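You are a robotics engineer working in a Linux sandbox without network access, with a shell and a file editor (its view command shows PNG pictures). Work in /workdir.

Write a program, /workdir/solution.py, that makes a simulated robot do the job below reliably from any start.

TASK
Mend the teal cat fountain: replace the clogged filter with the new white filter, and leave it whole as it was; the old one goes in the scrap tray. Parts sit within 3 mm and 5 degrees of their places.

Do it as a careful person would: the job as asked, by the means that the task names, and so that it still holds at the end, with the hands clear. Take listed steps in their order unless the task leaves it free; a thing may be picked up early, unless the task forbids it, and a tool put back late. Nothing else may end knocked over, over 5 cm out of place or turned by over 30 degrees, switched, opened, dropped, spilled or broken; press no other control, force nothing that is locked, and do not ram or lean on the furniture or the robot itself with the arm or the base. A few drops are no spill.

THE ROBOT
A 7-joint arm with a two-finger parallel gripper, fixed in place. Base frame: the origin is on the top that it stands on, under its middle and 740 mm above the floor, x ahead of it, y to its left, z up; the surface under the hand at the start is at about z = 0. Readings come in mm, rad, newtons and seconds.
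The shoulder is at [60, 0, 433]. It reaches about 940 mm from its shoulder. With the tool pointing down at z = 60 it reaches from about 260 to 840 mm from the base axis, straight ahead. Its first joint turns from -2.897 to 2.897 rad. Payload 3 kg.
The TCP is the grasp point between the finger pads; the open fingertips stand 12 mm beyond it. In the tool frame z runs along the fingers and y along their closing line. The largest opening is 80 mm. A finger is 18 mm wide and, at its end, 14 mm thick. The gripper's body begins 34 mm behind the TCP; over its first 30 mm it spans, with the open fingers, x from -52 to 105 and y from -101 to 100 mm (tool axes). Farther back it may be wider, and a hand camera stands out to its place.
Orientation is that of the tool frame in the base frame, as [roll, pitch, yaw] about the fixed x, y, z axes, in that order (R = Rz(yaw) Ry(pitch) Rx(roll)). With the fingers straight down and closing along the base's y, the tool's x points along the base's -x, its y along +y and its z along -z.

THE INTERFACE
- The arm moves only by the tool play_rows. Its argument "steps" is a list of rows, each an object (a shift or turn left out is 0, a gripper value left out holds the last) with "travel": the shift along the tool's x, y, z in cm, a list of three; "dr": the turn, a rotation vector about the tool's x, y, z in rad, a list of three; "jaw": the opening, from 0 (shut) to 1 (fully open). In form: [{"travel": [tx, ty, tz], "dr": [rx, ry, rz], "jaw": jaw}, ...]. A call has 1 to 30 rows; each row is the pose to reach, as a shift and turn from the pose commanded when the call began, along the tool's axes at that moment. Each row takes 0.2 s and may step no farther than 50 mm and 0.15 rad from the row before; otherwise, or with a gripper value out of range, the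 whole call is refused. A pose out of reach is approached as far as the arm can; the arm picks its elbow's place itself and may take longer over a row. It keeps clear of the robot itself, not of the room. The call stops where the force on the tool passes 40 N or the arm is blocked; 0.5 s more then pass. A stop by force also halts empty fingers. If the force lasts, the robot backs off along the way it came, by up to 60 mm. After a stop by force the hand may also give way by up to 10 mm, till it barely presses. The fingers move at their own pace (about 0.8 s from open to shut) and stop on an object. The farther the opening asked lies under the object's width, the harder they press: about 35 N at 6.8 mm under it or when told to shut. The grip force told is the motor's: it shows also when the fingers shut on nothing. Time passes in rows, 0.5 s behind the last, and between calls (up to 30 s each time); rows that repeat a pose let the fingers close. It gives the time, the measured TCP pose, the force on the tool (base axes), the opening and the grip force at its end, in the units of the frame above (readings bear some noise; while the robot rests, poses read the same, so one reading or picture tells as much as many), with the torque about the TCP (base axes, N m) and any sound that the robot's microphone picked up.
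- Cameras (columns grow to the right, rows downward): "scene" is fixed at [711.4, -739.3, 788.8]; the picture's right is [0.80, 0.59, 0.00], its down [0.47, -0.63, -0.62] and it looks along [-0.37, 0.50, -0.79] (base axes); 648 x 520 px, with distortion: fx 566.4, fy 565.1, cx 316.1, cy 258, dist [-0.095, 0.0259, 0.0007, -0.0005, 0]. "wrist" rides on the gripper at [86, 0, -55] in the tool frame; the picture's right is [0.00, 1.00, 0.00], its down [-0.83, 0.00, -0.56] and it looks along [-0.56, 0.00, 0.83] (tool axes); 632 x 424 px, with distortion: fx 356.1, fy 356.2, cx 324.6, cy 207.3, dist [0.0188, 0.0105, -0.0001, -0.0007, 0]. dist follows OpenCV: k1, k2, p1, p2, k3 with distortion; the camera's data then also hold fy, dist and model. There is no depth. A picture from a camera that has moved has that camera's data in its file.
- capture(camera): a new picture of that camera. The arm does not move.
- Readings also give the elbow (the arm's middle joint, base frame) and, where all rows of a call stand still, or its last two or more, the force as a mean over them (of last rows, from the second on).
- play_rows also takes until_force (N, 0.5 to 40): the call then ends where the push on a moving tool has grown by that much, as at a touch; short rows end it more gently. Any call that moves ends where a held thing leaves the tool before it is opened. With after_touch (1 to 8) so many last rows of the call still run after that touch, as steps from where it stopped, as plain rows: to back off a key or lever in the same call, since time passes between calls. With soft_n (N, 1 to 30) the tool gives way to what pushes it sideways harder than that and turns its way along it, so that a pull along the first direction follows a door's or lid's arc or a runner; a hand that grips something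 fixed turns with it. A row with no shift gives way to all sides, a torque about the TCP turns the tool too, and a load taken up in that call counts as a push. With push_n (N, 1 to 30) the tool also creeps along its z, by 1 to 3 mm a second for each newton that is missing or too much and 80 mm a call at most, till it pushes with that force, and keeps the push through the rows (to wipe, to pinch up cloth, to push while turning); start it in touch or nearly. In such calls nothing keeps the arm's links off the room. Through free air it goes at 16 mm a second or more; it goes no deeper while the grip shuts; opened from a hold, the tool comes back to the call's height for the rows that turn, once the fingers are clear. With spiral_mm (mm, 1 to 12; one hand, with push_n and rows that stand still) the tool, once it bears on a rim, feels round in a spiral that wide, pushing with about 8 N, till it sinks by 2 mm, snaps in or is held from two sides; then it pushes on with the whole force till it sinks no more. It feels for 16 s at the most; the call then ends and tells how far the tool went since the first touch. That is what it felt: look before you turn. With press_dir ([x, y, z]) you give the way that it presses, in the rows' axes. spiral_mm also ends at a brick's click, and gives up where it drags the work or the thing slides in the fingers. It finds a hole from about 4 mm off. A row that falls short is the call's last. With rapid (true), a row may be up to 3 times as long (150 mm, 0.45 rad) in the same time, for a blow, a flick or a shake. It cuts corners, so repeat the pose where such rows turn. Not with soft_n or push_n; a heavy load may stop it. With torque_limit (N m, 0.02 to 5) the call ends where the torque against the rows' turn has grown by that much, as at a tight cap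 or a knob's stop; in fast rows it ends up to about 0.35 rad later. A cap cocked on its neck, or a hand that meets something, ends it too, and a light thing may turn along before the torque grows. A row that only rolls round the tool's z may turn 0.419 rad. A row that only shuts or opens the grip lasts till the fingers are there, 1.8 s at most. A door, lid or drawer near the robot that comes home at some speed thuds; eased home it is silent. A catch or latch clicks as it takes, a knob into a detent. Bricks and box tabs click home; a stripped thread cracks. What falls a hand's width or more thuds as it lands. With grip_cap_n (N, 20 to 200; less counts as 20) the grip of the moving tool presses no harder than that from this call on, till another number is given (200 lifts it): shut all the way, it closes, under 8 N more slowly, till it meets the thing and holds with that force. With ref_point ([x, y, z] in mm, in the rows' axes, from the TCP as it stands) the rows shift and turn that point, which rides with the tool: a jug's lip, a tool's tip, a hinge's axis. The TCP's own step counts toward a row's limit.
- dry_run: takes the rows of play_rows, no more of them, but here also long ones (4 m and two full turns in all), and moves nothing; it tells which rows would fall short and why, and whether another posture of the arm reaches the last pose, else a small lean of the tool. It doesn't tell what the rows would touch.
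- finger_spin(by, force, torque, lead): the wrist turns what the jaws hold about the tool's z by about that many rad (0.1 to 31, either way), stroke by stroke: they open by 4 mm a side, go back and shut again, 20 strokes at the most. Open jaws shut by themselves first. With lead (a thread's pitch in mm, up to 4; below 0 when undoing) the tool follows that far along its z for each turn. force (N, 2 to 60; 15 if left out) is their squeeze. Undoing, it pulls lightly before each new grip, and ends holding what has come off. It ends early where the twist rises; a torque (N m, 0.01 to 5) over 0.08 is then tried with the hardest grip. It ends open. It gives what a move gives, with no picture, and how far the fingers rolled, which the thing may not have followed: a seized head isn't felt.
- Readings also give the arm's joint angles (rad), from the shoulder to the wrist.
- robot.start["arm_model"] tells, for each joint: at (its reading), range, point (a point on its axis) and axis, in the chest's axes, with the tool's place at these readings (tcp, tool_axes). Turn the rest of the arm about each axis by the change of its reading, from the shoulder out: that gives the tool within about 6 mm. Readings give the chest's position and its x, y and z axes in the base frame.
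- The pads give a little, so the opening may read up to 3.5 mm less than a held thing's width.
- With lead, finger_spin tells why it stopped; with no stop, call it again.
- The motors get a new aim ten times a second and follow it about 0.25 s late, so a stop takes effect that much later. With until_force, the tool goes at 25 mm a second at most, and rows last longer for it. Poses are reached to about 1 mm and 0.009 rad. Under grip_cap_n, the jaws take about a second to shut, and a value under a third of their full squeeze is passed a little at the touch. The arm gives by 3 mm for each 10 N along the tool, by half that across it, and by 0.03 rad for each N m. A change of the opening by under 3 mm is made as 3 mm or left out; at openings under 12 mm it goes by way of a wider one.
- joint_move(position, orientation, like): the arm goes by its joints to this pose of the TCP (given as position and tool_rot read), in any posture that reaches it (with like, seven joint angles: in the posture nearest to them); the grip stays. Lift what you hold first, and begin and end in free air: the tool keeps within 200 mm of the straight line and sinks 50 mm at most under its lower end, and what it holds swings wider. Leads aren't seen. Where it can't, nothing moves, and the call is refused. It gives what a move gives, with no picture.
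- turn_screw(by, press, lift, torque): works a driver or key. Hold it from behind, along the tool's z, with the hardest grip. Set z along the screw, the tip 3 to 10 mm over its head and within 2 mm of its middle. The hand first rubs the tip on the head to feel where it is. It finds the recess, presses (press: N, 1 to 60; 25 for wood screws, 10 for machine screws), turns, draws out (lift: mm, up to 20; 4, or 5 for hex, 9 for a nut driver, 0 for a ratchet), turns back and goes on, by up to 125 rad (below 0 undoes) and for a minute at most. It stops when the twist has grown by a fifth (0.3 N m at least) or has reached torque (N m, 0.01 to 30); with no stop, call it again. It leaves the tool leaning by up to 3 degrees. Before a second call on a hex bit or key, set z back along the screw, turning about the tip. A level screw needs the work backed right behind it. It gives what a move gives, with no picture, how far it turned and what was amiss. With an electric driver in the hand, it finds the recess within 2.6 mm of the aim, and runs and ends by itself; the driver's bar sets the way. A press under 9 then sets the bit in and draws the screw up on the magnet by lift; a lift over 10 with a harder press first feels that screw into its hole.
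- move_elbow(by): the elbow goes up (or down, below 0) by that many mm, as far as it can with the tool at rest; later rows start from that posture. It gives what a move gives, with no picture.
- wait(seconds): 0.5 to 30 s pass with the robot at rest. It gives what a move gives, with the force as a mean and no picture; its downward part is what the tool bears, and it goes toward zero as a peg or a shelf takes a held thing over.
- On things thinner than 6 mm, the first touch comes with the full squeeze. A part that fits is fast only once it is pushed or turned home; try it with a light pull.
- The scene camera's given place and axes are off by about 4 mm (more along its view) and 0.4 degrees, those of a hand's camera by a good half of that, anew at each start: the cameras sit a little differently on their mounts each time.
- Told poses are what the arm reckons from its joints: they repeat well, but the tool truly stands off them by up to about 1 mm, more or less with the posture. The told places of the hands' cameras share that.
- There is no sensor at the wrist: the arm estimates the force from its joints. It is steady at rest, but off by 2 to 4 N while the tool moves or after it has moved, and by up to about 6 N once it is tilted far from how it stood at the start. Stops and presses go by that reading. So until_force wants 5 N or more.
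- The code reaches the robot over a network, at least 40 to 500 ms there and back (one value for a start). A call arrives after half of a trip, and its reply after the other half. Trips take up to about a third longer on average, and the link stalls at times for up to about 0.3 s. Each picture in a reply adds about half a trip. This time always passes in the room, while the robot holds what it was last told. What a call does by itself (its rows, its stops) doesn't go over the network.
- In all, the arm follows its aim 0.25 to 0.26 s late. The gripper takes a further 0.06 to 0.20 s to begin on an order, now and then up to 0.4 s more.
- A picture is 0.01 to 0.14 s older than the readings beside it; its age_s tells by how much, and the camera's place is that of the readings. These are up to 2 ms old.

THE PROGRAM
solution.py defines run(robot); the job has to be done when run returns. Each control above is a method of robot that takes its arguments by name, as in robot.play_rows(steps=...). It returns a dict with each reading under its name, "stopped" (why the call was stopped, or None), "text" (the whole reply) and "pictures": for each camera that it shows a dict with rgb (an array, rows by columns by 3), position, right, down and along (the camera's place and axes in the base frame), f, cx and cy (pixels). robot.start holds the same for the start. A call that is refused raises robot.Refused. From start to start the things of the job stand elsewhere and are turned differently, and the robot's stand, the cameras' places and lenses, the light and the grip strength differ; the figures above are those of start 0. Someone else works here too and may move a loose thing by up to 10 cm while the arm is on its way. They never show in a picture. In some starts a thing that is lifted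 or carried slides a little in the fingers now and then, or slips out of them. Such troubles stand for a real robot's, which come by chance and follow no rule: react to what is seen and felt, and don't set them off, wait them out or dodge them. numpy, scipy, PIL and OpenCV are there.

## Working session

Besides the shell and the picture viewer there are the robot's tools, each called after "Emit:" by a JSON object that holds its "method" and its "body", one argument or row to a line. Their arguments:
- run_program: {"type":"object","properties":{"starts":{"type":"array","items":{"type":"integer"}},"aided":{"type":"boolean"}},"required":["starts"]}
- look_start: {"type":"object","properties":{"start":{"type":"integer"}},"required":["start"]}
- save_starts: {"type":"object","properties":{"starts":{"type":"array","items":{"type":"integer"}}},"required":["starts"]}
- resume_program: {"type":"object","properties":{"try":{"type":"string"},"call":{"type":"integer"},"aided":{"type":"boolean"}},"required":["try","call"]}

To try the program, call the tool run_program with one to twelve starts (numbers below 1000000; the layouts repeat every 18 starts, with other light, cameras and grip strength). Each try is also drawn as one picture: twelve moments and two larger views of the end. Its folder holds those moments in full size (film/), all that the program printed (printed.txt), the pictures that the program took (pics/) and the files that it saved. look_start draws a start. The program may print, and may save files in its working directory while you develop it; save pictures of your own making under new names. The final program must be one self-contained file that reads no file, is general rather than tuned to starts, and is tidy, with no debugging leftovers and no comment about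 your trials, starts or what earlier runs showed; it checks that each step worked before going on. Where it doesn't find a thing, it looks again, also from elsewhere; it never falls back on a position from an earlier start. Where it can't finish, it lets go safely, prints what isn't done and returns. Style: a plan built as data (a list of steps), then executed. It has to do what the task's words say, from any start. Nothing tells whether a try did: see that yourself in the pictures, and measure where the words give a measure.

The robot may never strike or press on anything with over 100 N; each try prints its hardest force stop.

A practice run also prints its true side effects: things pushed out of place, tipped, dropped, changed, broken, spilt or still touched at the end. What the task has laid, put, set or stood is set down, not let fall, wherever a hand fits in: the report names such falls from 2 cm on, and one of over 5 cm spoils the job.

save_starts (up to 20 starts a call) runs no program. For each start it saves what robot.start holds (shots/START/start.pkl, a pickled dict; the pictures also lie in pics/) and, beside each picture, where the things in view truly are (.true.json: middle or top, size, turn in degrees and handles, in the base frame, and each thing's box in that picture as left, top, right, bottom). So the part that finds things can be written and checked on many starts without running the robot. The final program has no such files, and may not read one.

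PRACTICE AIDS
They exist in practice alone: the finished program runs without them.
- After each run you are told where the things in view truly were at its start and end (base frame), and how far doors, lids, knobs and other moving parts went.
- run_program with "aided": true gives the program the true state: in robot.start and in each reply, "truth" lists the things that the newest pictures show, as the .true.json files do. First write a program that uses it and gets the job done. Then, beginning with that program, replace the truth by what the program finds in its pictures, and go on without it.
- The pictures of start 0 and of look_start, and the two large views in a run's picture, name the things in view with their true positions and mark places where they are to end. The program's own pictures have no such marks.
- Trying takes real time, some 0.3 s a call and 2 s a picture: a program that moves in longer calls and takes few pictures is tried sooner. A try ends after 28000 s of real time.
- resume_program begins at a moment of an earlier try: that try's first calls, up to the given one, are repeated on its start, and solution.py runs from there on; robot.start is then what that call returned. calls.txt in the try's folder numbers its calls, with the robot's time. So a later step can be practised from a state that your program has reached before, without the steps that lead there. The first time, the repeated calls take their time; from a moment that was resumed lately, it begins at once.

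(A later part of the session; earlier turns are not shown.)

```bash
cd /workdir && ls && cat build.sh && wc -l src/*.py && cat src/a_head.py src/b_vision.py
```

```text
build.sh
dev
pics
runs
shots
solution.py
src
start0
#!/bin/sh
cd /workdir; cat src/*.py > solution.py; [ "$1" = final ] || cat dev/wrap.py ${2:+dev/$2} >> solution.py; python -c "compile(open('solution.py').read(),'s','exec')"; wc -l solution.py
  235 src/a_head.py
  325 src/b_vision.py
  256 src/c_arm.py
  109 src/d_bench.py
  671 src/e_job.py
 1596 total
"""Replaces the clogged filter of the cat fountain.

The fountain is a loose stack on the basin's post: filter, pump cover, riser pipe, dish, spout.
The upper parts are set aside on free table, the filters are changed and the stack is built up again.
All parts are round, so each is found by fitting its profile to the edges in a picture.
Lengths are in mm, angles in rad, forces in N; places are in the base frame.
"""
from collections import Counter, namedtuple
from contextlib import suppress
from functools import cached_property, partial
from itertools import cycle, product

import cv2
import numpy as np
from scipy.spatial.distance import cdist
from scipy.spatial.transform import Rotation

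# profile: (radius, height) corners; seat: height of its foot in the whole fountain; guide: the part that it
# goes onto; grips: (height over its foot, opening), first where it stands, then where it has fallen over;
# rests: the tilts in degrees at which it lies still on a level floor; tint: its colour class.
Kind = namedtuple("Kind", "profile seat guide grips rests tint")
RING = [(14.1, 0), (22.1, 0), (23.5, 1.4), (23.5, 30.4), (22.1, 31.8), (14.1, 31.8)]
RING_GRIPS = [(16, 45.7), (24, 45.7), (8, 45.7)]
KINDS = {
    "basin": Kind([(0, 0), (84.3, 0), (93.6, 62.6), (89.4, 62.6), (79.9, 11.6), (75, 6.5), (32.4, 6.5),
                   (32.4, 9.6), (30, 9.6), (30, 6.5), (12.8, 6.5), (12.8, 37.3), (11.8, 38.7), (4.8, 38.7),
                   (4.8, 59.6), (3.7, 61.8), (0, 61.8)], 0, None, [], [0], "teal"),
    "clogged filter": Kind(RING, 7, "basin", [(30, 45.7), *RING_GRIPS], [0, 90], "brown"),
    "white filter": Kind(RING, 7, "basin", [(28, 45.7), *RING_GRIPS], [0, 90], "pale"),
    "pump cover": Kind([(24.6, 0), (28.6, 0), (28.6, 36.8), (26.6, 38.9), (5.9, 38.9), (5.9, 36), (24.6, 36)],
                       7, "basin", [(29, 56), (20, 56), (29, 56), (9, 56)], [0, 90, 180], "pale"),
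    "riser pipe": Kind([(6, 0), (18.1, 0), (18.1, 2.3), (11.4, 2.9), (12.1, 27.5), (7.1, 27.5), (7.1, 60.2),
                        (5.9, 61.5), (3.7, 61.5), (3.7, 22), (6, 22)],
                       46.9, "basin", [(42, 13.3), (19, 23), (42, 13.3)], [0, 101], "pale"),
    "dish": Kind([(7.4, 0), (58, 0), (66.1, 12.4), (64.4, 12.4), (57, 1), (17, 1), (17, 18.3), (16, 19.5),
                  (7.4, 19.5)], 74.8, "riser pipe", [(16, 32.9), (16, 32.9)], [0], "pale"),
    "spout": Kind([(7.5, 0), (16.1, 0), (16.1, 15.8), (12.9, 20.7), (2.7, 23.8), (2.7, 12), (7.5, 12)],
                  96.9, "riser pipe", [(14, 31), (8, 31), (1, 31), (14, 31)], [0, 90, 178], "yellow"),
}
WHOLE = ("basin", "clogged filter", "pump cover", "riser pipe", "dish", "spout")
# How the dish can lean on the riser pipe or the basin: its middle's distance from their axis and height, its tilt.
LEANING = [(17, 104, 71), (31, 68, 71), (37, 65, 66), (42, 63, 62), (48, 60, 56), (28, 98, 42), (36, 99, 35),
           (45, 99, 28), (54, 95, 24), (128, 50, 46), (136, 45, 40), (144, 41, 34), (152, 38, 29)]
SNAPS = ("pump cover", "riser pipe", "spout")
TRAY_SIZE, TRAY_RIM, TRAY_FLOOR = (120, 100), 22, 4
LEAFLET_HALF, LEAFLET_LEAN, LEAFLET_TOP = 210, 153, 265
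PLATE_LOW, PLATE_HIGH, POLE = (-220, -160, 0), (135, 225, 100), np.array([-180, 175, 0])
UP = np.array([0.0, 0.0, 1.0])


class Trouble(Exception):
    """A step did not work out and may be tried again."""


class Missing(Trouble):
    """A thing shows in none of the pictures."""


class Buried(Trouble):
    """A part has fallen into the basin and a mounted one is over it; the arguments are their names."""


# ---------------------------------------------------------------- geometry

def unit(v):
    return v / np.maximum(np.linalg.norm(v, axis=-1, keepdims=True), 1e-9)


def spin(rotvec):
    return Rotation.from_rotvec(rotvec).as_matrix()


def wrap(angle):
    return (angle + np.pi) % (2 * np.pi) - np.pi


def bearing(point):
    return np.arctan2(point[1], point[0])


def at_height(point, z):
    return np.array([point[0], point[1], z], float)


def ring(radius, z, count):
    turn = 2 * np.pi * np.arange(count) / count
    return np.stack([radius * np.cos(turn), radius * np.sin(turn), np.full(count, float(z))], 1)


def disc(radius, step):
    """Level offsets on a square grid, out to the radius."""
    line = step * np.arange(-int(radius / step), int(radius / step) + 1)
    points = np.stack([*np.meshgrid(line, line), np.zeros((len(line),) * 2)], -1).reshape(-1, 3)
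    return points[np.linalg.norm(points, axis=1) <= radius]


def peaks(points, scores, apart, count):
    """Indices of the best scores whose points lie well apart."""
    scores, best = scores.astype(float), []
    while len(best) < count and len(scores) and scores.max() > 0:
        best.append(int(scores.argmax()))
        scores[np.linalg.norm(points - points[best[-1]], axis=1) < apart] = 0
    return best


class Body:
    """A round part, placed by the middle of its foot and the direction of its axis."""

    def __init__(self, name, foot, axis=UP):
        self.name, self.kind = name, KINDS[name]
        self.profile = np.array(self.kind.profile, float)
        self.radius, self.height = self.profile.max(0)
        self.foot, self.axis = np.array(foot, float), unit(np.array(axis, float))

    @property
    def middle(self):
        return self.point(self.height / 2)

    @property
    def tilt(self):
        return np.arccos(np.clip(self.axis[2], -1, 1))

    @property
    def bottom(self):
        """The height of its lowest point."""
        return self.foot[2] + (self.profile @ [-np.sin(self.tilt), self.axis[2]]).min()

    @property
    def tint(self):
        """Its colour class; the steel dish mirrors the basin when it stands on edge."""
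        return "mirror" if self.name == "dish" and self.tilt > 0.9 else self.kind.tint

    @cached_property
    def frame(self):
        side = np.eye(3)[np.argmin(np.abs(self.axis))]
        first = unit(side - self.axis * (side @ self.axis))
        return np.stack([first, np.cross(self.axis, first), self.axis], 1)

    @cached_property
    def cloud(self):
        """Points all over its surface."""
        rings = []
        for here, there in zip(self.profile, np.roll(self.profile, -1, 0)):
            for r, z in np.linspace(here, there, 1 + int(np.linalg.norm(there - here) / 10), endpoint=False):
                rings.append(ring(r, z, max(8, int(r * 0.7))))
        return self.foot + np.concatenate(rings) @ self.frame.T

    def point(self, height):
        return self.foot + height * self.axis

    def moved(self, shift=np.zeros(3), turn=np.eye(3), pivot=np.zeros(3)):
        return Body(self.name, pivot + turn @ (self.foot - pivot) + shift, turn @ self.axis)

    def flipped(self):
        return Body(self.name, self.point(self.height), -self.axis)

    def toward(self, direction):
        """A ring is the same from both ends: this gives it with its axis nearer to the direction."""
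        return self.flipped() if self.kind.profile is RING and self.axis @ direction < 0 else self

    def hides(self, points, eye):
        """Which of the points this body hides from the eye."""
        p, d = (points - self.foot) @ self.frame, (eye - points) @ self.frame
        (r0, z0), (r1, z1) = self.profile.T[:, :, None], np.roll(self.profile, -1, 0).T[:, :, None]
        flat = z1 == z0
        slope = (r1 - r0) / np.where(flat, 1, z1 - z0)
        rp, rd = r0 + slope * (p[:, 2] - z0), slope * d[:, 2]
        a = d[:, 0] ** 2 + d[:, 1] ** 2 - rd ** 2
        b = p[:, 0] * d[:, 0] + p[:, 1] * d[:, 1] - rp * rd
        c = p[:, 0] ** 2 + p[:, 1] ** 2 - rp ** 2
        with np.errstate(all="ignore"):
            t = (z0 - p[:, 2]) / d[:, 2]
            r = np.hypot(p[:, 0] + t * d[:, 0], p[:, 1] + t * d[:, 1])
            hit = flat & (t > 0) & (t < 1) & ((r - r0) * (r - r1) <= 0)
            root = np.sqrt(b * b - a * c)
            for t in ((-b - root) / a, (-b + root) / a):
                z = p[:, 2] + t * d[:, 2]
                hit |= ~flat & (t > 0) & (t < 1) & ((z - z0) * (z - z1) <= 0)
        return hit.any(0)

    def edges(self, view, others=(), spacing=4.0):
        """Unhidden points of its creases and outlines, with their normals in the picture."""
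        eye = (view.origin - self.foot) @ self.frame
        step = spacing * np.linalg.norm(eye) / view.focal[0]
        ahead = np.roll(self.profile, -1, 0)
        along = unit(ahead - self.profile)
        out = np.stack([along[:, 1], -along[:, 0]], 1)
        corner = unit(out + np.roll(out, 1, 0))
        rows = []
        for i, (r, z) in enumerate(self.profile):
            if r > 0:
                count = int(np.clip(2 * np.pi * r / step, 6, 160))
                turn = bearing(eye) + 2 * np.pi * (np.arange(count) + 0.5) / count
                rows.append(np.broadcast_arrays(turn, r, z, *corner[i], 1.0, 0.0, 0.0))
            count = int(np.linalg.norm(ahead[i] - self.profile[i]) / step)
            if out[i, 0] > 0.05 and count:
                cosine = (r - out[i, 1] * (eye[2] - z) / out[i, 0]) / max(np.hypot(*eye[:2]), 1e-6)
                side = np.linspace(self.profile[i], ahead[i], 2 * count + 1)[1::2].T
                for sign in (-1, 1) if abs(cosine) < 1 else ():
                    turn = bearing(eye) + sign * np.arccos(cosine)
                    rows.append(np.broadcast_arrays(turn, *side, *out[i], 0.0, *along[i]))
        turn, r, z, out_r, out_z, around, run_r, run_z = np.concatenate(rows, 1)[:, :, None]
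        radial = np.hstack([np.cos(turn), np.sin(turn), 0 * turn]) @ self.frame.T
        points = self.foot + radial * r + self.axis * z
        lifted = points + 0.15 * (radial * out_r + self.axis * out_z)
        tangent = np.cross(self.axis, radial) * around + radial * run_r + self.axis * run_z
        keep = np.arange(len(points))
        for body in (self, *others):
            keep = keep[~body.hides(lifted[keep], view.origin)]
        return points[keep], view.normals(points[keep], tangent[keep])


def resting(name, near, floor, tilts):
    """The part on a level floor in every direction, at each of the tilts."""
    bodies = [Body(name, np.zeros(3), axis) for tilt in np.radians(tilts)
              for axis in ring(np.sin(tilt), np.cos(tilt), max(1, int(30 * np.sin(tilt))))]
    return [body.moved(at_height(near - body.middle, floor - body.bottom)) for body in bodies]


def leaning_dishes(centre):
    """The dish leaning on every side of the fountain at the centre."""
    dishes = []
    for (distance, height, tilt), outward in product(LEANING, ring(1, 0, 45)):
        dish = Body("dish", centre, at_height(np.tan(np.radians(tilt)) * outward, 1))
        dishes.append(dish.moved(at_height(centre + distance * outward, height) - dish.middle))
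    return dishes


def leaflet_points(place, along, up):
    """Points of the leaflet's leaning sheet; place is (x, y, yaw) of the middle of its lower edge."""
    along, up = np.broadcast_arrays(along, up)
    local = np.stack([along * LEAFLET_HALF, up * LEAFLET_LEAN, np.maximum(up, 0) * LEAFLET_TOP], -1)
    return local.reshape(-1, 3) @ spin(UP * place[2]).T + at_height(place, 0)


# ---------------------------------------------------------------- vision

class View:
    """One picture with its camera model, its colour classes and its edge strengths."""

    BINS = 12

    def __init__(self, picture, mount=np.zeros(6)):
        self.rgb = np.ascontiguousarray(picture["rgb"], np.uint8)
        self.size = np.array(self.rgb.shape[1::-1])
        self.focal = np.array([picture["f"], picture.get("fy", picture["f"])], float)
        self.centre = np.array([picture["cx"], picture["cy"]], float)
        self.dist = np.array(picture.get("dist", np.zeros(5)), float)
        self.told_origin = np.array(picture["position"], float)
        axes = np.array([picture["right"], picture["down"], picture["along"]], float).T
        self.told_axes = Rotation.from_matrix(axes).as_matrix()
        self.remount(mount)
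        tone = cv2.GaussianBlur(np.sqrt(self.rgb.astype(np.float32) + 8), (0, 0), 0.7)
        self.gx, self.gy = cv2.Sobel(tone, -1, 1, 0) / 8, cv2.Sobel(tone, -1, 0, 1) / 8
        self.grain = max(0.03, float(np.median(np.linalg.norm(self.gx, axis=2))))
        self.covered = np.zeros(self.rgb.shape[:2], np.uint8)

    def remount(self, mount):
        """Corrects the told camera pose by a shift and a turn, both in the camera's axes."""
        self.origin = self.told_origin + self.told_axes @ mount[:3]
        self.axes = self.told_axes @ spin(mount[3:])

    def project(self, points):
        q = (points - self.origin) @ self.axes
        depth = np.maximum(q[..., 2], 1.0)
        x, y = np.clip(q[..., 0] / depth, -1.3, 1.3), np.clip(q[..., 1] / depth, -1.3, 1.3)
        k1, k2, p1, p2, k3 = self.dist
        r2 = x * x + y * y
        k = 1 + r2 * (k1 + r2 * (k2 + r2 * k3))
        bent = np.stack([x * k + 2 * p1 * x * y + p2 * (r2 + 2 * x * x),
                         y * k + p1 * (r2 + 2 * y * y) + 2 * p2 * x * y], -1)
        return bent * self.focal + self.centre

    def normals(self, points, tangents):
        run = unit(self.project(points + 0.1 * tangents) - self.project(points))
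        return np.stack([run[:, 1], -run[:, 0]], 1)

    def pixel_size(self, point):
        return np.linalg.norm(point - self.origin) / self.focal[0]

    def cover(self, points):
        """Leaves the convex hull of these points out of all searches."""
        cv2.fillConvexPoly(self.covered, cv2.convexHull(np.rint(self.project(points)).astype(np.int32)), 1)

    def pick(self, image, uv):
        px = np.clip(np.rint(uv), 0, self.size - 1).astype(np.int32)
        return image[px[..., 1], px[..., 0]]

    def shows(self, uv):
        return np.all((uv >= 3) & (uv <= self.size - 4), axis=-1) & (self.pick(self.covered, uv) == 0)

    def tinted(self, tint, points):
        """Which of the points are in view and of that colour class."""
        uv = self.project(points)
        return self.shows(uv) & self.pick(self.tints[tint], uv)

    @cached_property
    def tints(self):
        colour = cv2.GaussianBlur(self.rgb.astype(np.float32), (0, 0), 1.0) + 4
        light = colour.sum(2)
        r, g, b = np.moveaxis(colour, 2, 0) / light
        tints = {"table": (b - g > 0.025) & (r - g > -0.12 * (b - g)) & (r - b < 0.03) & (light > 45),
                 "teal": (g - r > 0.04) & (b - r > 0.04),
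                 "red": (r - g > 0.24) & (r - b > 0.24) & (np.abs(g - b) < 0.35 * (r - g)),
                 "yellow": (g - b > 0.15) & (r - g > -0.01),
                 "brown": (g - b > 0.03) & (r - b > 0.03)}
        tints["pale"] = np.ptp([r, g, b], axis=0) < 0.09
        tints["mirror"] = tints["pale"] | tints["teal"]
        tints["paper"] = ~tints["table"] & (light > 200)
        return tints

    def strength(self, gx, gy, nx, ny):
        """The gradient across an edge of this normal, and how clear that edge is from 0 to 1."""
        across = np.sqrt(np.einsum("...c,...c", *[gx * nx + gy * ny] * 2))
        along = np.sqrt(np.einsum("...c,...c", *[gy * nx - gx * ny] * 2))
        clear = np.maximum(across - 1.5 * along - self.grain, 0)
        return across, clear / (clear + 2.5 * self.grain)

    @cached_property
    def edge_maps(self):
        """Edge clearness for each direction, widened by a pixel, less that of mere clutter."""
        maps = []
        for angle in np.pi * np.arange(self.BINS, dtype=np.float32) / self.BINS:
            wide = cv2.dilate(self.strength(self.gx, self.gy, np.cos(angle), np.sin(angle))[1], np.ones((3, 3)))
            maps.append(wide - 0.6 * cv2.blur(wide, (15, 15)))
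        return np.array(maps)

    def scan(self, points, normals, shifts):
        """How well the edge points meet the picture's edges under each shift."""
        uv = self.project(points + shifts[:, None])
        shown = self.shows(uv)
        px = np.clip(np.rint(uv), 0, self.size - 1).astype(np.int32)
        bins = np.rint(np.arctan2(normals[:, 1], normals[:, 0]) * self.BINS / np.pi).astype(int) % self.BINS
        found = self.edge_maps[bins, px[..., 1], px[..., 0]] * shown
        return found.sum(1) / np.maximum(shown.sum(1), max(12, 0.5 * len(points)))

    def match(self, uv, normals, sigma):
        """For each point, the offset to the picture's edge near it, the trust in it and its clearness."""
        reach = np.ceil(2.5 * sigma + 1)
        offsets = np.arange(-reach, reach + 0.1, 0.5)
        probes = (uv[:, None] + offsets[:, None] * normals[:, None]).astype(np.float32)
        gx, gy = (cv2.remap(g, probes, None, cv2.INTER_LINEAR) for g in (self.gx, self.gy))
        across, clear = self.strength(gx, gy, *normals.T[:, :, None, None])
        left, mid, right = across[:, :-2], across[:, 1:-1], across[:, 2:]
        peak = (mid > left) & (mid >= right) & self.shows(uv)[:, None]
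        where = offsets[1:-1] + 0.25 * peak * (left - right) / np.where(peak, left - 2 * mid + right, -1)
        weight = peak * clear[:, 1:-1] * np.exp(-0.5 * (where / sigma) ** 2)
        total = weight.sum(1)
        offset = (weight * where).sum(1) / np.maximum(total, 1e-9)
        return offset, total / (total + 0.25) / (1 + (offset / sigma) ** 2), weight.max(1)

    def slopes(self, points, normals):
        """Pixels across the edge for each mm that a point moves along the base's axes."""
        uv = self.project(points)
        return np.stack([((self.project(points + 0.01 * e) - uv) * normals).sum(1) / 0.01 for e in np.eye(3)], 1)


Fit = namedtuple("Fit", "bodies score")


def outline(view, bodies, others=(), spacing=4.0):
    """The edge points and normals of a group of bodies."""
    found = [b.edges(view, [o for o in (*bodies, *others) if o is not b], spacing) for b in bodies]
    return tuple(np.concatenate(column) for column in zip(*found))


def agreement(view, bodies, others=()):
    """From 0 to 1, how clearly the picture shows these bodies just there."""
    points, normals = outline(view, bodies, others)
    uv = view.project(points)
    shown = view.shows(uv).sum()
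    if shown < 12:
        return 0.0
    return float(view.match(uv, normals, 1.0)[2].sum() / max(shown, 0.4 * len(points)))


def refine(view, bodies, others, spread, frame=np.eye(3)):
    """Moves a group onto the picture's edges; spread is the expected shift and turn along the frame's axes."""
    stiffness, done = 1 / np.array(spread, float) ** 2, np.zeros(6)
    for sigma in (2.0, 1.4, 1.0, 0.8):
        points, normals = outline(view, bodies, others)
        if len(points) < 12:
            break
        for _ in range(2):
            pivot = bodies[0].middle
            offset, trust, _ = view.match(view.project(points), normals, sigma)
            slope = view.slopes(points, normals)
            jac = np.hstack([slope @ frame, np.cross(points - pivot, slope) @ frame])
            step = np.linalg.solve(jac.T @ (jac * trust[:, None]) + np.diag(stiffness),
                                   jac.T @ (trust * offset) - stiffness * done)
            done += step
            shift, turn = frame @ step[:3], spin(frame @ step[3:])
            points = pivot + (points - pivot) @ turn.T + shift
            bodies = [b.moved(shift, turn, pivot) for b in bodies]
    return Fit(bodies, agreement(view, bodies, others))


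STANDING = (5, 5, 0.3, 1e-4, 1e-4, 1e-4)
TUMBLED = (5, 5, 4, 0.1, 0.1, 0.1)


def colouring(view, body, others):
    """From 0 to 1, how much of the body is in plain view and has its own colour."""
    probes = 0.85 * body.cloud + 0.15 * body.middle
    plain = probes[view.shows(view.project(probes))]
    for other in others:
        plain = plain[~other.hides(plain, view.origin)]
    return view.tinted(body.tint, plain).sum() / max(len(plain), 0.8 * len(probes))


def best_of(fits, count):
    return sorted(fits, key=lambda fit: -fit.score)[:count]


def sweep(view, bodies, others, radius, count):
    """Rough fits of a group, shifted on its level by up to the radius."""
    first = bodies[0]
    pixel = view.pixel_size(first.middle)
    tile = max(12.0, 0.07 * pixel * view.focal[0])
    probes = first.cloud[::9] + disc(1.5 * tile, tile / 2)[:, None]
    shifts, scores = [], []
    for centre in disc(radius + 0.7 * tile, 2 * tile):
        if view.tinted(first.tint, probes + centre).mean(1).max() < (0.3 if len(bodies) == 1 else 0.03):
            continue
        near = disc(1.45 * tile, 2.2 * view.pixel_size(first.middle + centre))
        near = near[(np.abs(near).max(1) <= tile + pixel) & (np.linalg.norm(near + centre, axis=1) <= radius)]
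        points, normals = outline(view, [b.moved(centre) for b in bodies], others, max(3.0, first.radius / pixel / 7))
        if len(near) and len(points):
            share = view.tinted(first.tint, first.cloud[::9] + (near + centre)[:, None]).mean(1)
            weight = np.minimum(2 * share, 1) * min(len(points) / 30, 1) if len(bodies) == 1 else 1
            shifts.append(near + centre)
            scores.append(weight * view.scan(points, normals, near))
    if not shifts:
        return []
    shifts, scores = np.concatenate(shifts), np.concatenate(scores)
    return [Fit([b.moved(shifts[i]) for b in bodies], scores[i])
            for i in peaks(shifts, scores, max(4 * pixel, radius / 15), count)]


def search(view, groups, others, radius, count=3, spread=STANDING):
    """The best fits of any of the groups within the radius of where it is thought to be, best first."""
    rough = best_of([fit for group in groups for fit in sweep(view, group, others, radius, min(count, 4))], count)
    return best_of([refine(view, fit.bodies, others, spread) for fit in rough], count)


def fit_held(view, part, pose):
    """The best fit of a part that may have slid or turned between the pads of the tool at this pose."""
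    steady = refine(view, [part], [], (2, 0.5, 0.4, 0.003, 0.003, 0.003), pose.axes)
    slides = np.array(list(product(np.arange(-10, 10, 0.7), [0], np.arange(-6, 26, 1.0)))) @ pose.axes.T
    rough = []
    for turn in np.arange(-0.5, 0.51, 0.05):
        turned = part.moved(turn=spin(turn * pose.axes[:, 1]), pivot=pose.position)
        scores = view.scan(*outline(view, [turned], (), 8.0), slides)
        rough.append(Fit([turned.moved(slides[scores.argmax()])], scores.max()))
    slid, = best_of([refine(view, fit.bodies, [], (4, 0.5, 4, 0.01, 0.1, 0.01), pose.axes)
                     for fit in best_of(rough, 5)], 1)
    return slid if slid.score > steady.score + 0.06 else steady


def calibrate(views, bodies, depth):
    """The hand camera's error of mounting, from pictures of one standing group with the hand turned.

    Starts from the camera lying that much deeper along its view. Gives the agreement, the error and the group.
    """
    stiffness = 1 / np.array([3, 3, 5, 0.005, 0.005, 0.005, 10, 10]) ** 2
    known = depth * np.eye(8)[2]
    lhs, rhs = np.diag(stiffness), np.zeros(8)
    for view in views:
        view.remount(known[:6])
        for fit in search(view, [bodies], [], 20, 4)[:1]:
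            jac = np.hstack([-view.told_axes, np.zeros((3, 3)), np.eye(3)[:, :2]])
            lhs, rhs = lhs + 10 * jac.T @ jac, rhs + 10 * jac.T @ (fit.bodies[0].foot - bodies[0].foot)
    known += np.linalg.solve(lhs, rhs)
    for sigma in (2, 2, 1.5, 1, 1, 0.8, 0.8):
        lhs, rhs = np.diag(stiffness), -stiffness * known
        group = [b.moved(at_height(known[6:], 0)) for b in bodies]
        for view in views:
            view.remount(known[:6])
            points, normals = outline(view, group)
            offset, trust, _ = view.match(view.project(points), normals, sigma)
            slope = view.slopes(points, normals)
            jac = np.hstack([-slope @ view.told_axes, -np.cross(points - view.origin, slope) @ view.axes,
                             slope[:, :2]])
            lhs, rhs = lhs + jac.T @ (jac * trust[:, None]), rhs + jac.T @ (trust * offset)
        known += np.linalg.solve(lhs, rhs)
    return min(agreement(view, group) for view in views), known[:6], group


class Plan:
    """A grid on a level plane, for pictures laid out as seen from above."""

    def __init__(self, centre, half, cell, z=0.0):
        line = np.arange(-half, half + cell / 2, cell)
        x, y = np.meshgrid(centre[0] + line, centre[1] + line)
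        self.cell, self.points = cell, np.stack([x, y, np.full_like(x, z)], -1)

    def cells(self, points):
        """The column and the row that each point lies in, or nearest to."""
        cells = np.rint((points[..., :2] - self.points[0, 0, :2]) / self.cell)
        return np.clip(cells, 0, len(self.points) - 1).astype(np.int32)

    def of(self, tint, views):
        return np.any([view.tinted(tint, self.points) for view in views], axis=0)


def best_place(plan, image, template):
    """Where on the plan the image answers best to the template, and how well."""
    score = cv2.filter2D(image.astype(np.float32), -1, template.astype(np.float32), borderType=cv2.BORDER_CONSTANT)
    spot = np.unravel_index(score.argmax(), score.shape)
    return plan.points[spot][:2], score[spot]


def find_tray(view, near, half):
    """The tray's (x, y, yaw), as a red patch of its size, or None."""
    levels = [Plan(near, half, 3.0, z) for z in (TRAY_FLOOR, TRAY_RIM)]
    red = np.array([plan.of("red", [view]) for plan in levels])
    shown = np.array([view.shows(view.project(plan.points)) for plan in levels])
    sides = 1.0 * red.all(0) - (shown & ~red).any(0)
    patch = Plan((0, 0), 93, 3.0).points
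    best, most = None, 1.1
    for yaw in np.radians(np.arange(0, 180, 4)):
        beyond = (np.abs(patch @ spin(UP * yaw)[:, :2]) - np.array(TRAY_SIZE) / 2).max(-1)
        inside, outside = beyond < 0, (beyond >= 0) & (beyond < 12)
        spot, score = best_place(levels[0], sides, inside / inside.sum() - outside / outside.sum())
        if score > most:
            best, most = np.array([*spot, yaw]), score
    return best


def find_leaflet(views):
    """The leaflet's (x, y, yaw), as a sheet that rises from the table along an edge of its width, or None."""
    plan = Plan((0, 0), 1100, 8.0)
    table = plan.of("table", views)
    sides = table.astype(np.float32) - (plan.of("paper", views) & ~table)
    patch = Plan((0, 0), 272, plan.cell).points
    places, scores = [], []
    for yaw in np.radians(np.arange(0, 360, 3)):
        along, behind = np.moveaxis(patch @ spin(UP * yaw)[:, :2], -1, 0)
        along, back, front = np.abs(along), np.abs(behind - 16) < 12, np.abs(behind + 16) < 12
        zones = ((front & (along < 260), 0.35), (back & (along < 200), -0.35), (back & (np.abs(along - 245) < 22), 0.3))
        spot, score = best_place(plan, sides, sum(share * zone / zone.sum() for zone, share in zones))
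        places.append([*spot, yaw])
        scores.append(score)
    places, best, most = np.array(places), None, 0.12
    line = np.linspace(0.03, 0.97, 24)
    along = np.concatenate([2 * line - 1, 2 * line - 1, 0 * line - 1, 0 * line + 1])
    up = np.concatenate([0 * line, 0 * line + 1, line, line])
    level = np.arange(len(up)) < 2 * len(line)
    shifts = disc(36, 3)
    for i in peaks(places * [1, 1, 300], np.array(scores), 100, 5):
        for turn in np.radians(np.arange(-3, 3.1, 1)):
            place = places[i] + [0, 0, turn]
            points = leaflet_points(place, along, up)
            tangents = unit(leaflet_points(place, along + 0.01 * level, up + 0.01 * ~level) - points)
            score = scores[i] * np.max([v.scan(points, v.normals(points, tangents), shifts) for v in views], axis=0)
            if score.max() > most:
                best, most = place + shifts[score.argmax()], score.max()
    return best
```

```bash
cd /workdir && cat src/c_arm.py src/d_bench.py
```

```text
# ---------------------------------------------------------------- arm

Pose = namedtuple("Pose", "position axes")
FULL_OPEN = 80.0


def pointing(yaw, lean=0.0):
    """Tool axes with the fingers down and the camera looking along yaw, the fingers leaned that way."""
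    c, s = np.cos(yaw), np.sin(yaw)
    return np.array([[-c, -s, 0], [-s, c, 0], [0, 0, -1]]) @ spin([0, -lean, 0])


def heading(axes):
    return np.arctan2(-axes[0, 1], axes[1, 1])


def rotvec(matrix):
    return Rotation.from_matrix(matrix).as_rotvec()


def shifted(pose, by):
    return Pose(pose.position + by, pose.axes)


def backed(pose, by):
    return shifted(pose, -by * pose.axes[:, 2])


def between(start, end, share):
    return Pose(start.position + share * (end.position - start.position),
                spin(share * rotvec(end.axes @ start.axes.T)) @ start.axes)


def eased(length, turn):
    """Shares of a move, one for each row, slow at both ends; the last is repeated."""
    count = int(np.ceil(1.5 * max(length / 42, turn / 0.135, 0.1)))
    shares = np.append(np.arange(1, count + 1) / count, 1)
    return shares ** 2 * (3 - 2 * shares)


def span(start, end):
    return np.linalg.norm(end.position - start.position), np.linalg.norm(rotvec(end.axes @ start.axes.T))


def line(start, end):
    return [between(start, end, share) for share in eased(*span(start, end))]


def stepped(poses, length, turn):
    """The poses after the first, with more put in so that no step is longer than length and turn."""
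    steps = []
    for here, there in zip(poses, poses[1:]):
        count = int(np.ceil(max(*np.divide(span(here, there), (length, turn)), 0.1)))
        steps += [between(here, there, (k + 1) / count) for k in range(count)]
    return steps


def finger_boxes(opening):
    """Boxes round the fingers, as lowest and highest corners in the tool frame."""
    boxes = np.array([[[-9.5, -0.5, 2], [9.5, 17, 12]], [[-9.5, -0.5, -8], [9.5, 20.5, 2]],
                      [[-10.5, 5, -15], [10.5, 23.5, -6]], [[-10.5, 9, -38], [10.5, 27, -15]]]) + [0, opening / 2, 0]
    return np.concatenate([boxes, np.sort(boxes * [1, -1, 1], axis=1)])


def hand_boxes(*openings):
    """Boxes round the gripper's body, its camera, its neck and its fingers at each of the openings."""
    return np.concatenate([[[[-49, -101, -150], [49, 101, -35]], [[49, -50, -150], [96, 50, -47]],
                            [[96, -50, -150], [106, 50, -58]], [[-70, -70, -220], [70, 70, -150]]],
                           *map(finger_boxes, openings)])


def lowest(boxes, pose):
    """The height of the lowest corner of boxes that ride with the tool."""
    return pose.position[2] + (boxes * pose.axes[2]).min(1).sum(1).min()


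def corners(box, pose):
    return pose.position + np.array(list(product(*box.T))) @ pose.axes.T


class Arm:
    """Moves the tool, and keeps count of the commanded pose that the rows start from."""

    FLANGE, WRIST_OFFSET, NEAREST, FOLDED, FARTHEST, GIRTH = 207, 88, 205, 218, 708, 80
    UPPER_ARM, FOREARM, FOREARM_SKEW, ROLLS = 326.6, 392.8, 0.21, (-3.4, 1.85)

    def __init__(self, robot):
        self.robot, self.reading = robot, robot.start
        chest = np.array(self.reading["chest axes"]).T
        self.shoulder = self.reading["chest position"] + chest @ self.reading["arm_model"]["point"][1]
        self.aim, self.heard = self.pose, ""

    def call(self, control, **arguments):
        try:
            self.reading = control(**arguments)
        except self.robot.Refused as refusal:
            raise Trouble(f"a move was refused ({refusal})") from refusal
        self.heard += str(self.reading.get("heard", ""))

    @property
    def pose(self):
        return Pose(np.array(self.reading["position"], float),
                    Rotation.from_euler("xyz", self.reading["tool_rot"]).as_matrix())

    @property
    def width(self):
        return self.reading["width"]

    @property
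    def load(self):
        """The downward force on the tool."""
        return -self.reading["ft_force"][2]

    @property
    def twisted(self):
        """Whether the upper arm or the forearm has rolled far to the side."""
        return abs(self.reading["joint angles"][2]) > 0.9 or abs(self.reading["joint angles"][4]) > 1.2

    @property
    def hooked(self):
        """Whether the forearm passes behind the pole of the robot's stand."""
        elbow, tool = np.array(self.reading["elbow"]), self.pose.position
        return elbow[1] < POLE[1] < tool[1] and np.cross(tool - elbow, POLE - elbow)[2] < 0

    def polar(self, point):
        offset = point[:2] - self.shoulder[:2]
        return np.linalg.norm(offset), bearing(offset)

    def roll(self, pose):
        """The last joint's angle at this pose, with the arm in an upright plane."""
        middle = np.mean(self.ROLLS)
        return middle + wrap(self.polar(pose.position)[1] - heading(pose.axes) - middle)

    def wrist(self, pose):
        """The middle of the wrist at this pose, and the direction of its crosswise joint."""
        along = pose.axes[:, 2]
        flange = pose.position - self.FLANGE * along
        left = np.cross(UP, flange - self.shoulder)
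        side = unit(left - along * (left @ along))
        return flange - self.WRIST_OFFSET * np.cross(along, side), side

    def bend(self, pose):
        """The angle between the forearm and the tool at this pose."""
        outward, _, up = pose.axes[:, 2] @ spin(UP * self.polar(pose.position)[1])
        offset = self.wrist(pose)[0] - self.shoulder
        distance = np.linalg.norm(offset)
        cosine = (self.FOREARM ** 2 + distance ** 2 - self.UPPER_ARM ** 2) / (2 * self.FOREARM * distance)
        forearm = np.pi - np.arccos(offset[2] / distance) - np.arccos(min(cosine, 1)) - self.FOREARM_SKEW
        return forearm - np.arctan2(outward, -up)

    def wrings(self, pose):
        """Whether the tool leans so far to the side that the forearm has to roll over."""
        sideways = pose.axes[:, 2] @ spin(UP * self.polar(pose.position)[1])[:, 1]
        return abs(sideways) > np.clip(0.12 + 1.2 * self.bend(pose), 0.12, 0.62)

    def reaches(self, pose):
        """Whether the pose is in easy reach, with room left in the joints of the wrist."""
        return (self.NEAREST < np.linalg.norm(self.wrist(pose)[0] - self.shoulder) < self.FARTHEST
                and self.ROLLS[0] < self.roll(pose) < self.ROLLS[1]
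                and self.bend(pose) > -0.4 and not self.wrings(pose))

    def twists(self, poses):
        """Whether the forearm would roll far on this way; it rolls along with a tool that is in line with it."""
        rolls = np.abs(np.diff([self.roll(pose) for pose in poses]))
        along = sum(roll for roll, pose in zip(rolls, poses) if self.bend(pose) < 0.27)
        return along > 0.9 or any(map(self.wrings, poses[1:]))

    def spaced(self, pose):
        """The pose, moved outward if the wrist would come too near the shoulder."""
        offset = self.wrist(pose)[0] - self.shoulder
        lack = np.sqrt(max(self.FOLDED ** 2 - offset[2] ** 2, 0)) - np.linalg.norm(offset[:2])
        return shifted(pose, max(lack, 0) * unit(at_height(offset, 0)))

    def gap(self, pose, boxes, points):
        """The least distance from the points to the forearm, the wrist and boxes that ride with the tool."""
        local = ((points - pose.position) @ pose.axes).astype(np.float32)[:, None]
        outside = np.maximum(np.maximum(boxes[:, 0] - local, local - boxes[:, 1]), 0)
        wrist, side = self.wrist(pose)
        back = unit(self.shoulder + 100 * UP - wrist)
        links = [wrist + a * side + b * back for a, b in product((-75, 75), (0, 110))]
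        links += [wrist + 220 * back, backed(pose, self.FLANGE + 20).position]
        return min(np.sqrt(np.einsum("pbc,pbc->pb", outside, outside).min(initial=np.inf)),
                   cdist(links, points).min(initial=np.inf) - self.GIRTH)

    def round_pose(self, distance, direction, height, roll=0.0, tilt=np.zeros(3)):
        """The pose at that distance and direction from the shoulder; the tilt turns with the direction."""
        turn = spin(UP * direction)
        return Pose(at_height(self.shoulder + distance * turn[:, 0], height), turn @ spin(tilt) @ pointing(-roll))

    def arc(self, start, end):
        """A move round the shoulder that keeps the last joint within its range."""
        def terms(pose):
            distance, direction = self.polar(pose.position)
            tilt = rotvec(pose.axes @ pointing(heading(pose.axes)).T) @ spin(UP * direction)
            return np.array([distance, direction, pose.position[2], self.roll(pose), *tilt])

        first, change = terms(start), terms(end) - terms(start)
        length = np.linalg.norm(change[:3] * [1, first[0] + max(change[0], 0), 1])
        shares = eased(length, abs(change[1] - change[3]) + np.linalg.norm(change[4:]))
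        return [self.round_pose(*now[:4], now[4:]) for now in first + shares[:, None] * change]

    def route(self, goal, height):
        """Up to the height, round to above the goal and down to it."""
        first, last = (Pose(at_height(pose.position, height), pose.axes) for pose in (self.aim, goal))
        up = line(self.aim, first) if height > self.aim.position[2] + 1 else []
        down = line(last, goal) if height > goal.position[2] + 1 else []
        return up + self.arc(first, last) + down

    def follow(self, poses, opening=None, **options):
        """Plays the poses as rows and tells whether the last was reached."""
        poses = stepped([self.aim, *poses], 48, 0.145)
        for first in range(0, len(poses), 22):
            batch, start = poses[first:first + 22], self.aim
            rows = [{"travel": ((pose.position - start.position) @ start.axes / 10).tolist(),
                     "dr": rotvec(start.axes.T @ pose.axes).tolist()} for pose in batch]
            if opening is not None:
                rows[0]["jaw"] = float(np.clip(opening / FULL_OPEN, 0, 1))
            self.call(self.robot.play_rows, steps=rows, **options)
            stop, (missed, turned) = self.reading["stopped"] or "", span(batch[-1], self.pose)
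            if "row's line" in stop and "until_force" in options:
                way = unit(batch[-1].position - [start, *batch][-2].position)
                self.aim = shifted(batch[-1], way * ((self.pose.position - batch[-1].position) @ way))
                return False
            if stop or missed > 4 or turned > 0.04:
                self.aim = self.pose
                return False
            self.aim = between(batch[-1], self.pose, 0.2)
        return True

    def feel(self, start, goal, pace, opening=None, force=6.0):
        """Goes to the start and on toward the goal by so many mm a row, till it touches something."""
        self.follow(stepped([self.aim, start, goal], pace, 0.03), opening, until_force=force)

    def press(self, force):
        """Pushes straight down from a touch with about that force, and eases off."""
        self.follow([shifted(self.aim, -UP * depth) for depth in (*np.arange(1.5, 22, 1.5), 0)], until_force=force)

    def work_in(self, force):
        """Feels round for the way in, then pushes along the fingers with that force."""
        self.call(self.robot.play_rows, steps=[{}], push_n=force, spiral_mm=3)
        self.aim = self.pose

    def untwist(self, goal):
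        """Goes to the goal by the joints, so that the arm's links end in an upright plane."""
        like = np.array([self.polar(goal.position)[1], 0.2, 0, 2.3, 0, 0.8, self.roll(goal)])
        self.call(self.robot.joint_move, position=goal.position.tolist(), like=like.tolist(),
                  orientation=Rotation.from_matrix(goal.axes).as_euler("xyz").tolist())
        self.aim = self.pose

    def grip(self, opening):
        self.follow([self.aim] * 2, opening)

    def look(self, camera, mount):
        return View(self.robot.capture(camera=camera)["pictures"][camera], mount)


# ---------------------------------------------------------------- what stands where

class Bench:
    """What has been seen of the table and the things on it."""

    def __init__(self, shoulder):
        self.fountain, self.loose, self.lost = [], {}, {}
        self.vacant = {name: [] for name in KINDS}
        self.tray = self.leaflet = None
        self.plan = Plan(shoulder, 900, 6.0)
        self.bare = np.zeros(self.plan.points.shape[:2], bool)

    @property
    def bodies(self):
        return [*self.fountain, *self.loose.values()]

    @property
    def top(self):
        """The height of the fountain as it stands now."""
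        return max(body.point(body.height)[2] for body in self.fountain)

    def body(self, name):
        return next((body for body in self.bodies if body.name == name), None)

    def mounted(self, name):
        return any(body.name == name for body in self.fountain)

    def remove(self, name):
        self.fountain = [body for body in self.fountain if body.name != name]
        self.loose.pop(name, None)

    def lose(self, body):
        """Forgets how the part lies, but not where to begin looking for it."""
        self.remove(body.name)
        self.lost[body.name] = body.middle

    def put(self, body):
        """Notes a loose part; one that all but stands on the table is taken to do so."""
        if body.axis[2] < -0.3:
            body = body.toward(UP)
        if body.tilt < 0.1 and abs(body.foot[2]) < 3:
            body = Body(body.name, at_height(body.middle, 0))
        self.loose[body.name] = body

    def seat(self, name):
        """The part as it would sit in the fountain."""
        return Body(name, at_height(self.body(KINDS[name].guide).foot, KINDS[name].seat))

    def in_tray(self, point):
        offset = (point - at_height(self.tray, 0)) @ spin(UP * self.tray[2])
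        return bool(np.all(np.abs(offset[:2]) < np.array(TRAY_SIZE) / 2))

    def in_basin(self, point):
        basin = self.fountain[0]
        return point[2] < basin.height and np.linalg.norm((point - basin.foot)[:2]) < basin.radius

    def take_in(self, view):
        """Leaves the leaflet out of the view, and notes the bare table in it."""
        if self.leaflet is not None:
            view.cover(leaflet_points(self.leaflet, np.array([[-1.08], [1.08]]), np.array([-0.1, 0, 1.05])))
        self.bare |= self.plan.of("table", [view])
        return view

    def clouds(self):
        """Points on each of the things that the hand has to keep clear of."""
        clouds = [body.cloud for body in self.bodies]
        clouds.append(frame_points(PLATE_LOW, PLATE_HIGH))
        if self.tray is not None:
            half = np.array([*TRAY_SIZE, 0]) / 2
            rim = frame_points(-half, half + UP * TRAY_RIM)
            clouds.append(rim @ spin(UP * self.tray[2]).T + at_height(self.tray, 0))
        if self.leaflet is not None:
            clouds.append(leaflet_points(self.leaflet, np.linspace(-1, 1, 29)[:, None], np.linspace(0, 1, 21)))
            wall = leaflet_points(self.leaflet, np.linspace(-1.3, 1.3, 21), 1.35)
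            clouds.append(np.concatenate([wall * [1, 1, 0] + UP * z for z in range(0, 600, 30)]))
        return clouds

    def off_wall(self, point):
        """The point, brought forward to the line of the leaflet's foot if it lies nearer to the wall."""
        if self.leaflet is None:
            return point
        back = spin(UP * self.leaflet[2])[:, 1]
        return point - back * max((point - at_height(self.leaflet, 0)) @ back, 0)

    def around(self, point, radius):
        return np.linalg.norm(self.plan.points - at_height(point, 0), axis=2) < radius

    def bareness(self, point, radius):
        """The share of bare table round the point."""
        return (self.bare & self.around(point, radius)).sum() * self.plan.cell ** 2 / (np.pi * radius ** 2)

    def block(self, point, radius):
        self.bare &= ~self.around(point, radius)

    def room(self, clouds):
        """For each cell of the plan, how far the bare table reaches around it, with those things on it."""
        bare = cv2.morphologyEx(self.bare.astype(np.uint8), cv2.MORPH_CLOSE, np.ones((3, 3), np.uint8))
        for cloud in clouds:
            cv2.fillConvexPoly(bare, cv2.convexHull(self.plan.cells(cloud)), 0)
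        return self.plan.cell * cv2.distanceTransform(bare, cv2.DIST_L2, 5)


def frame_points(low, high):
    """Points round the upper edge of a box."""
    turn = np.array([[low[0], low[1]], [high[0], low[1]], [high[0], high[1]], [low[0], high[1]]])
    edge = np.linspace(turn, np.roll(turn, 1, 0), 20).reshape(-1, 2)
    return np.column_stack([edge, np.full(len(edge), high[2])])
```

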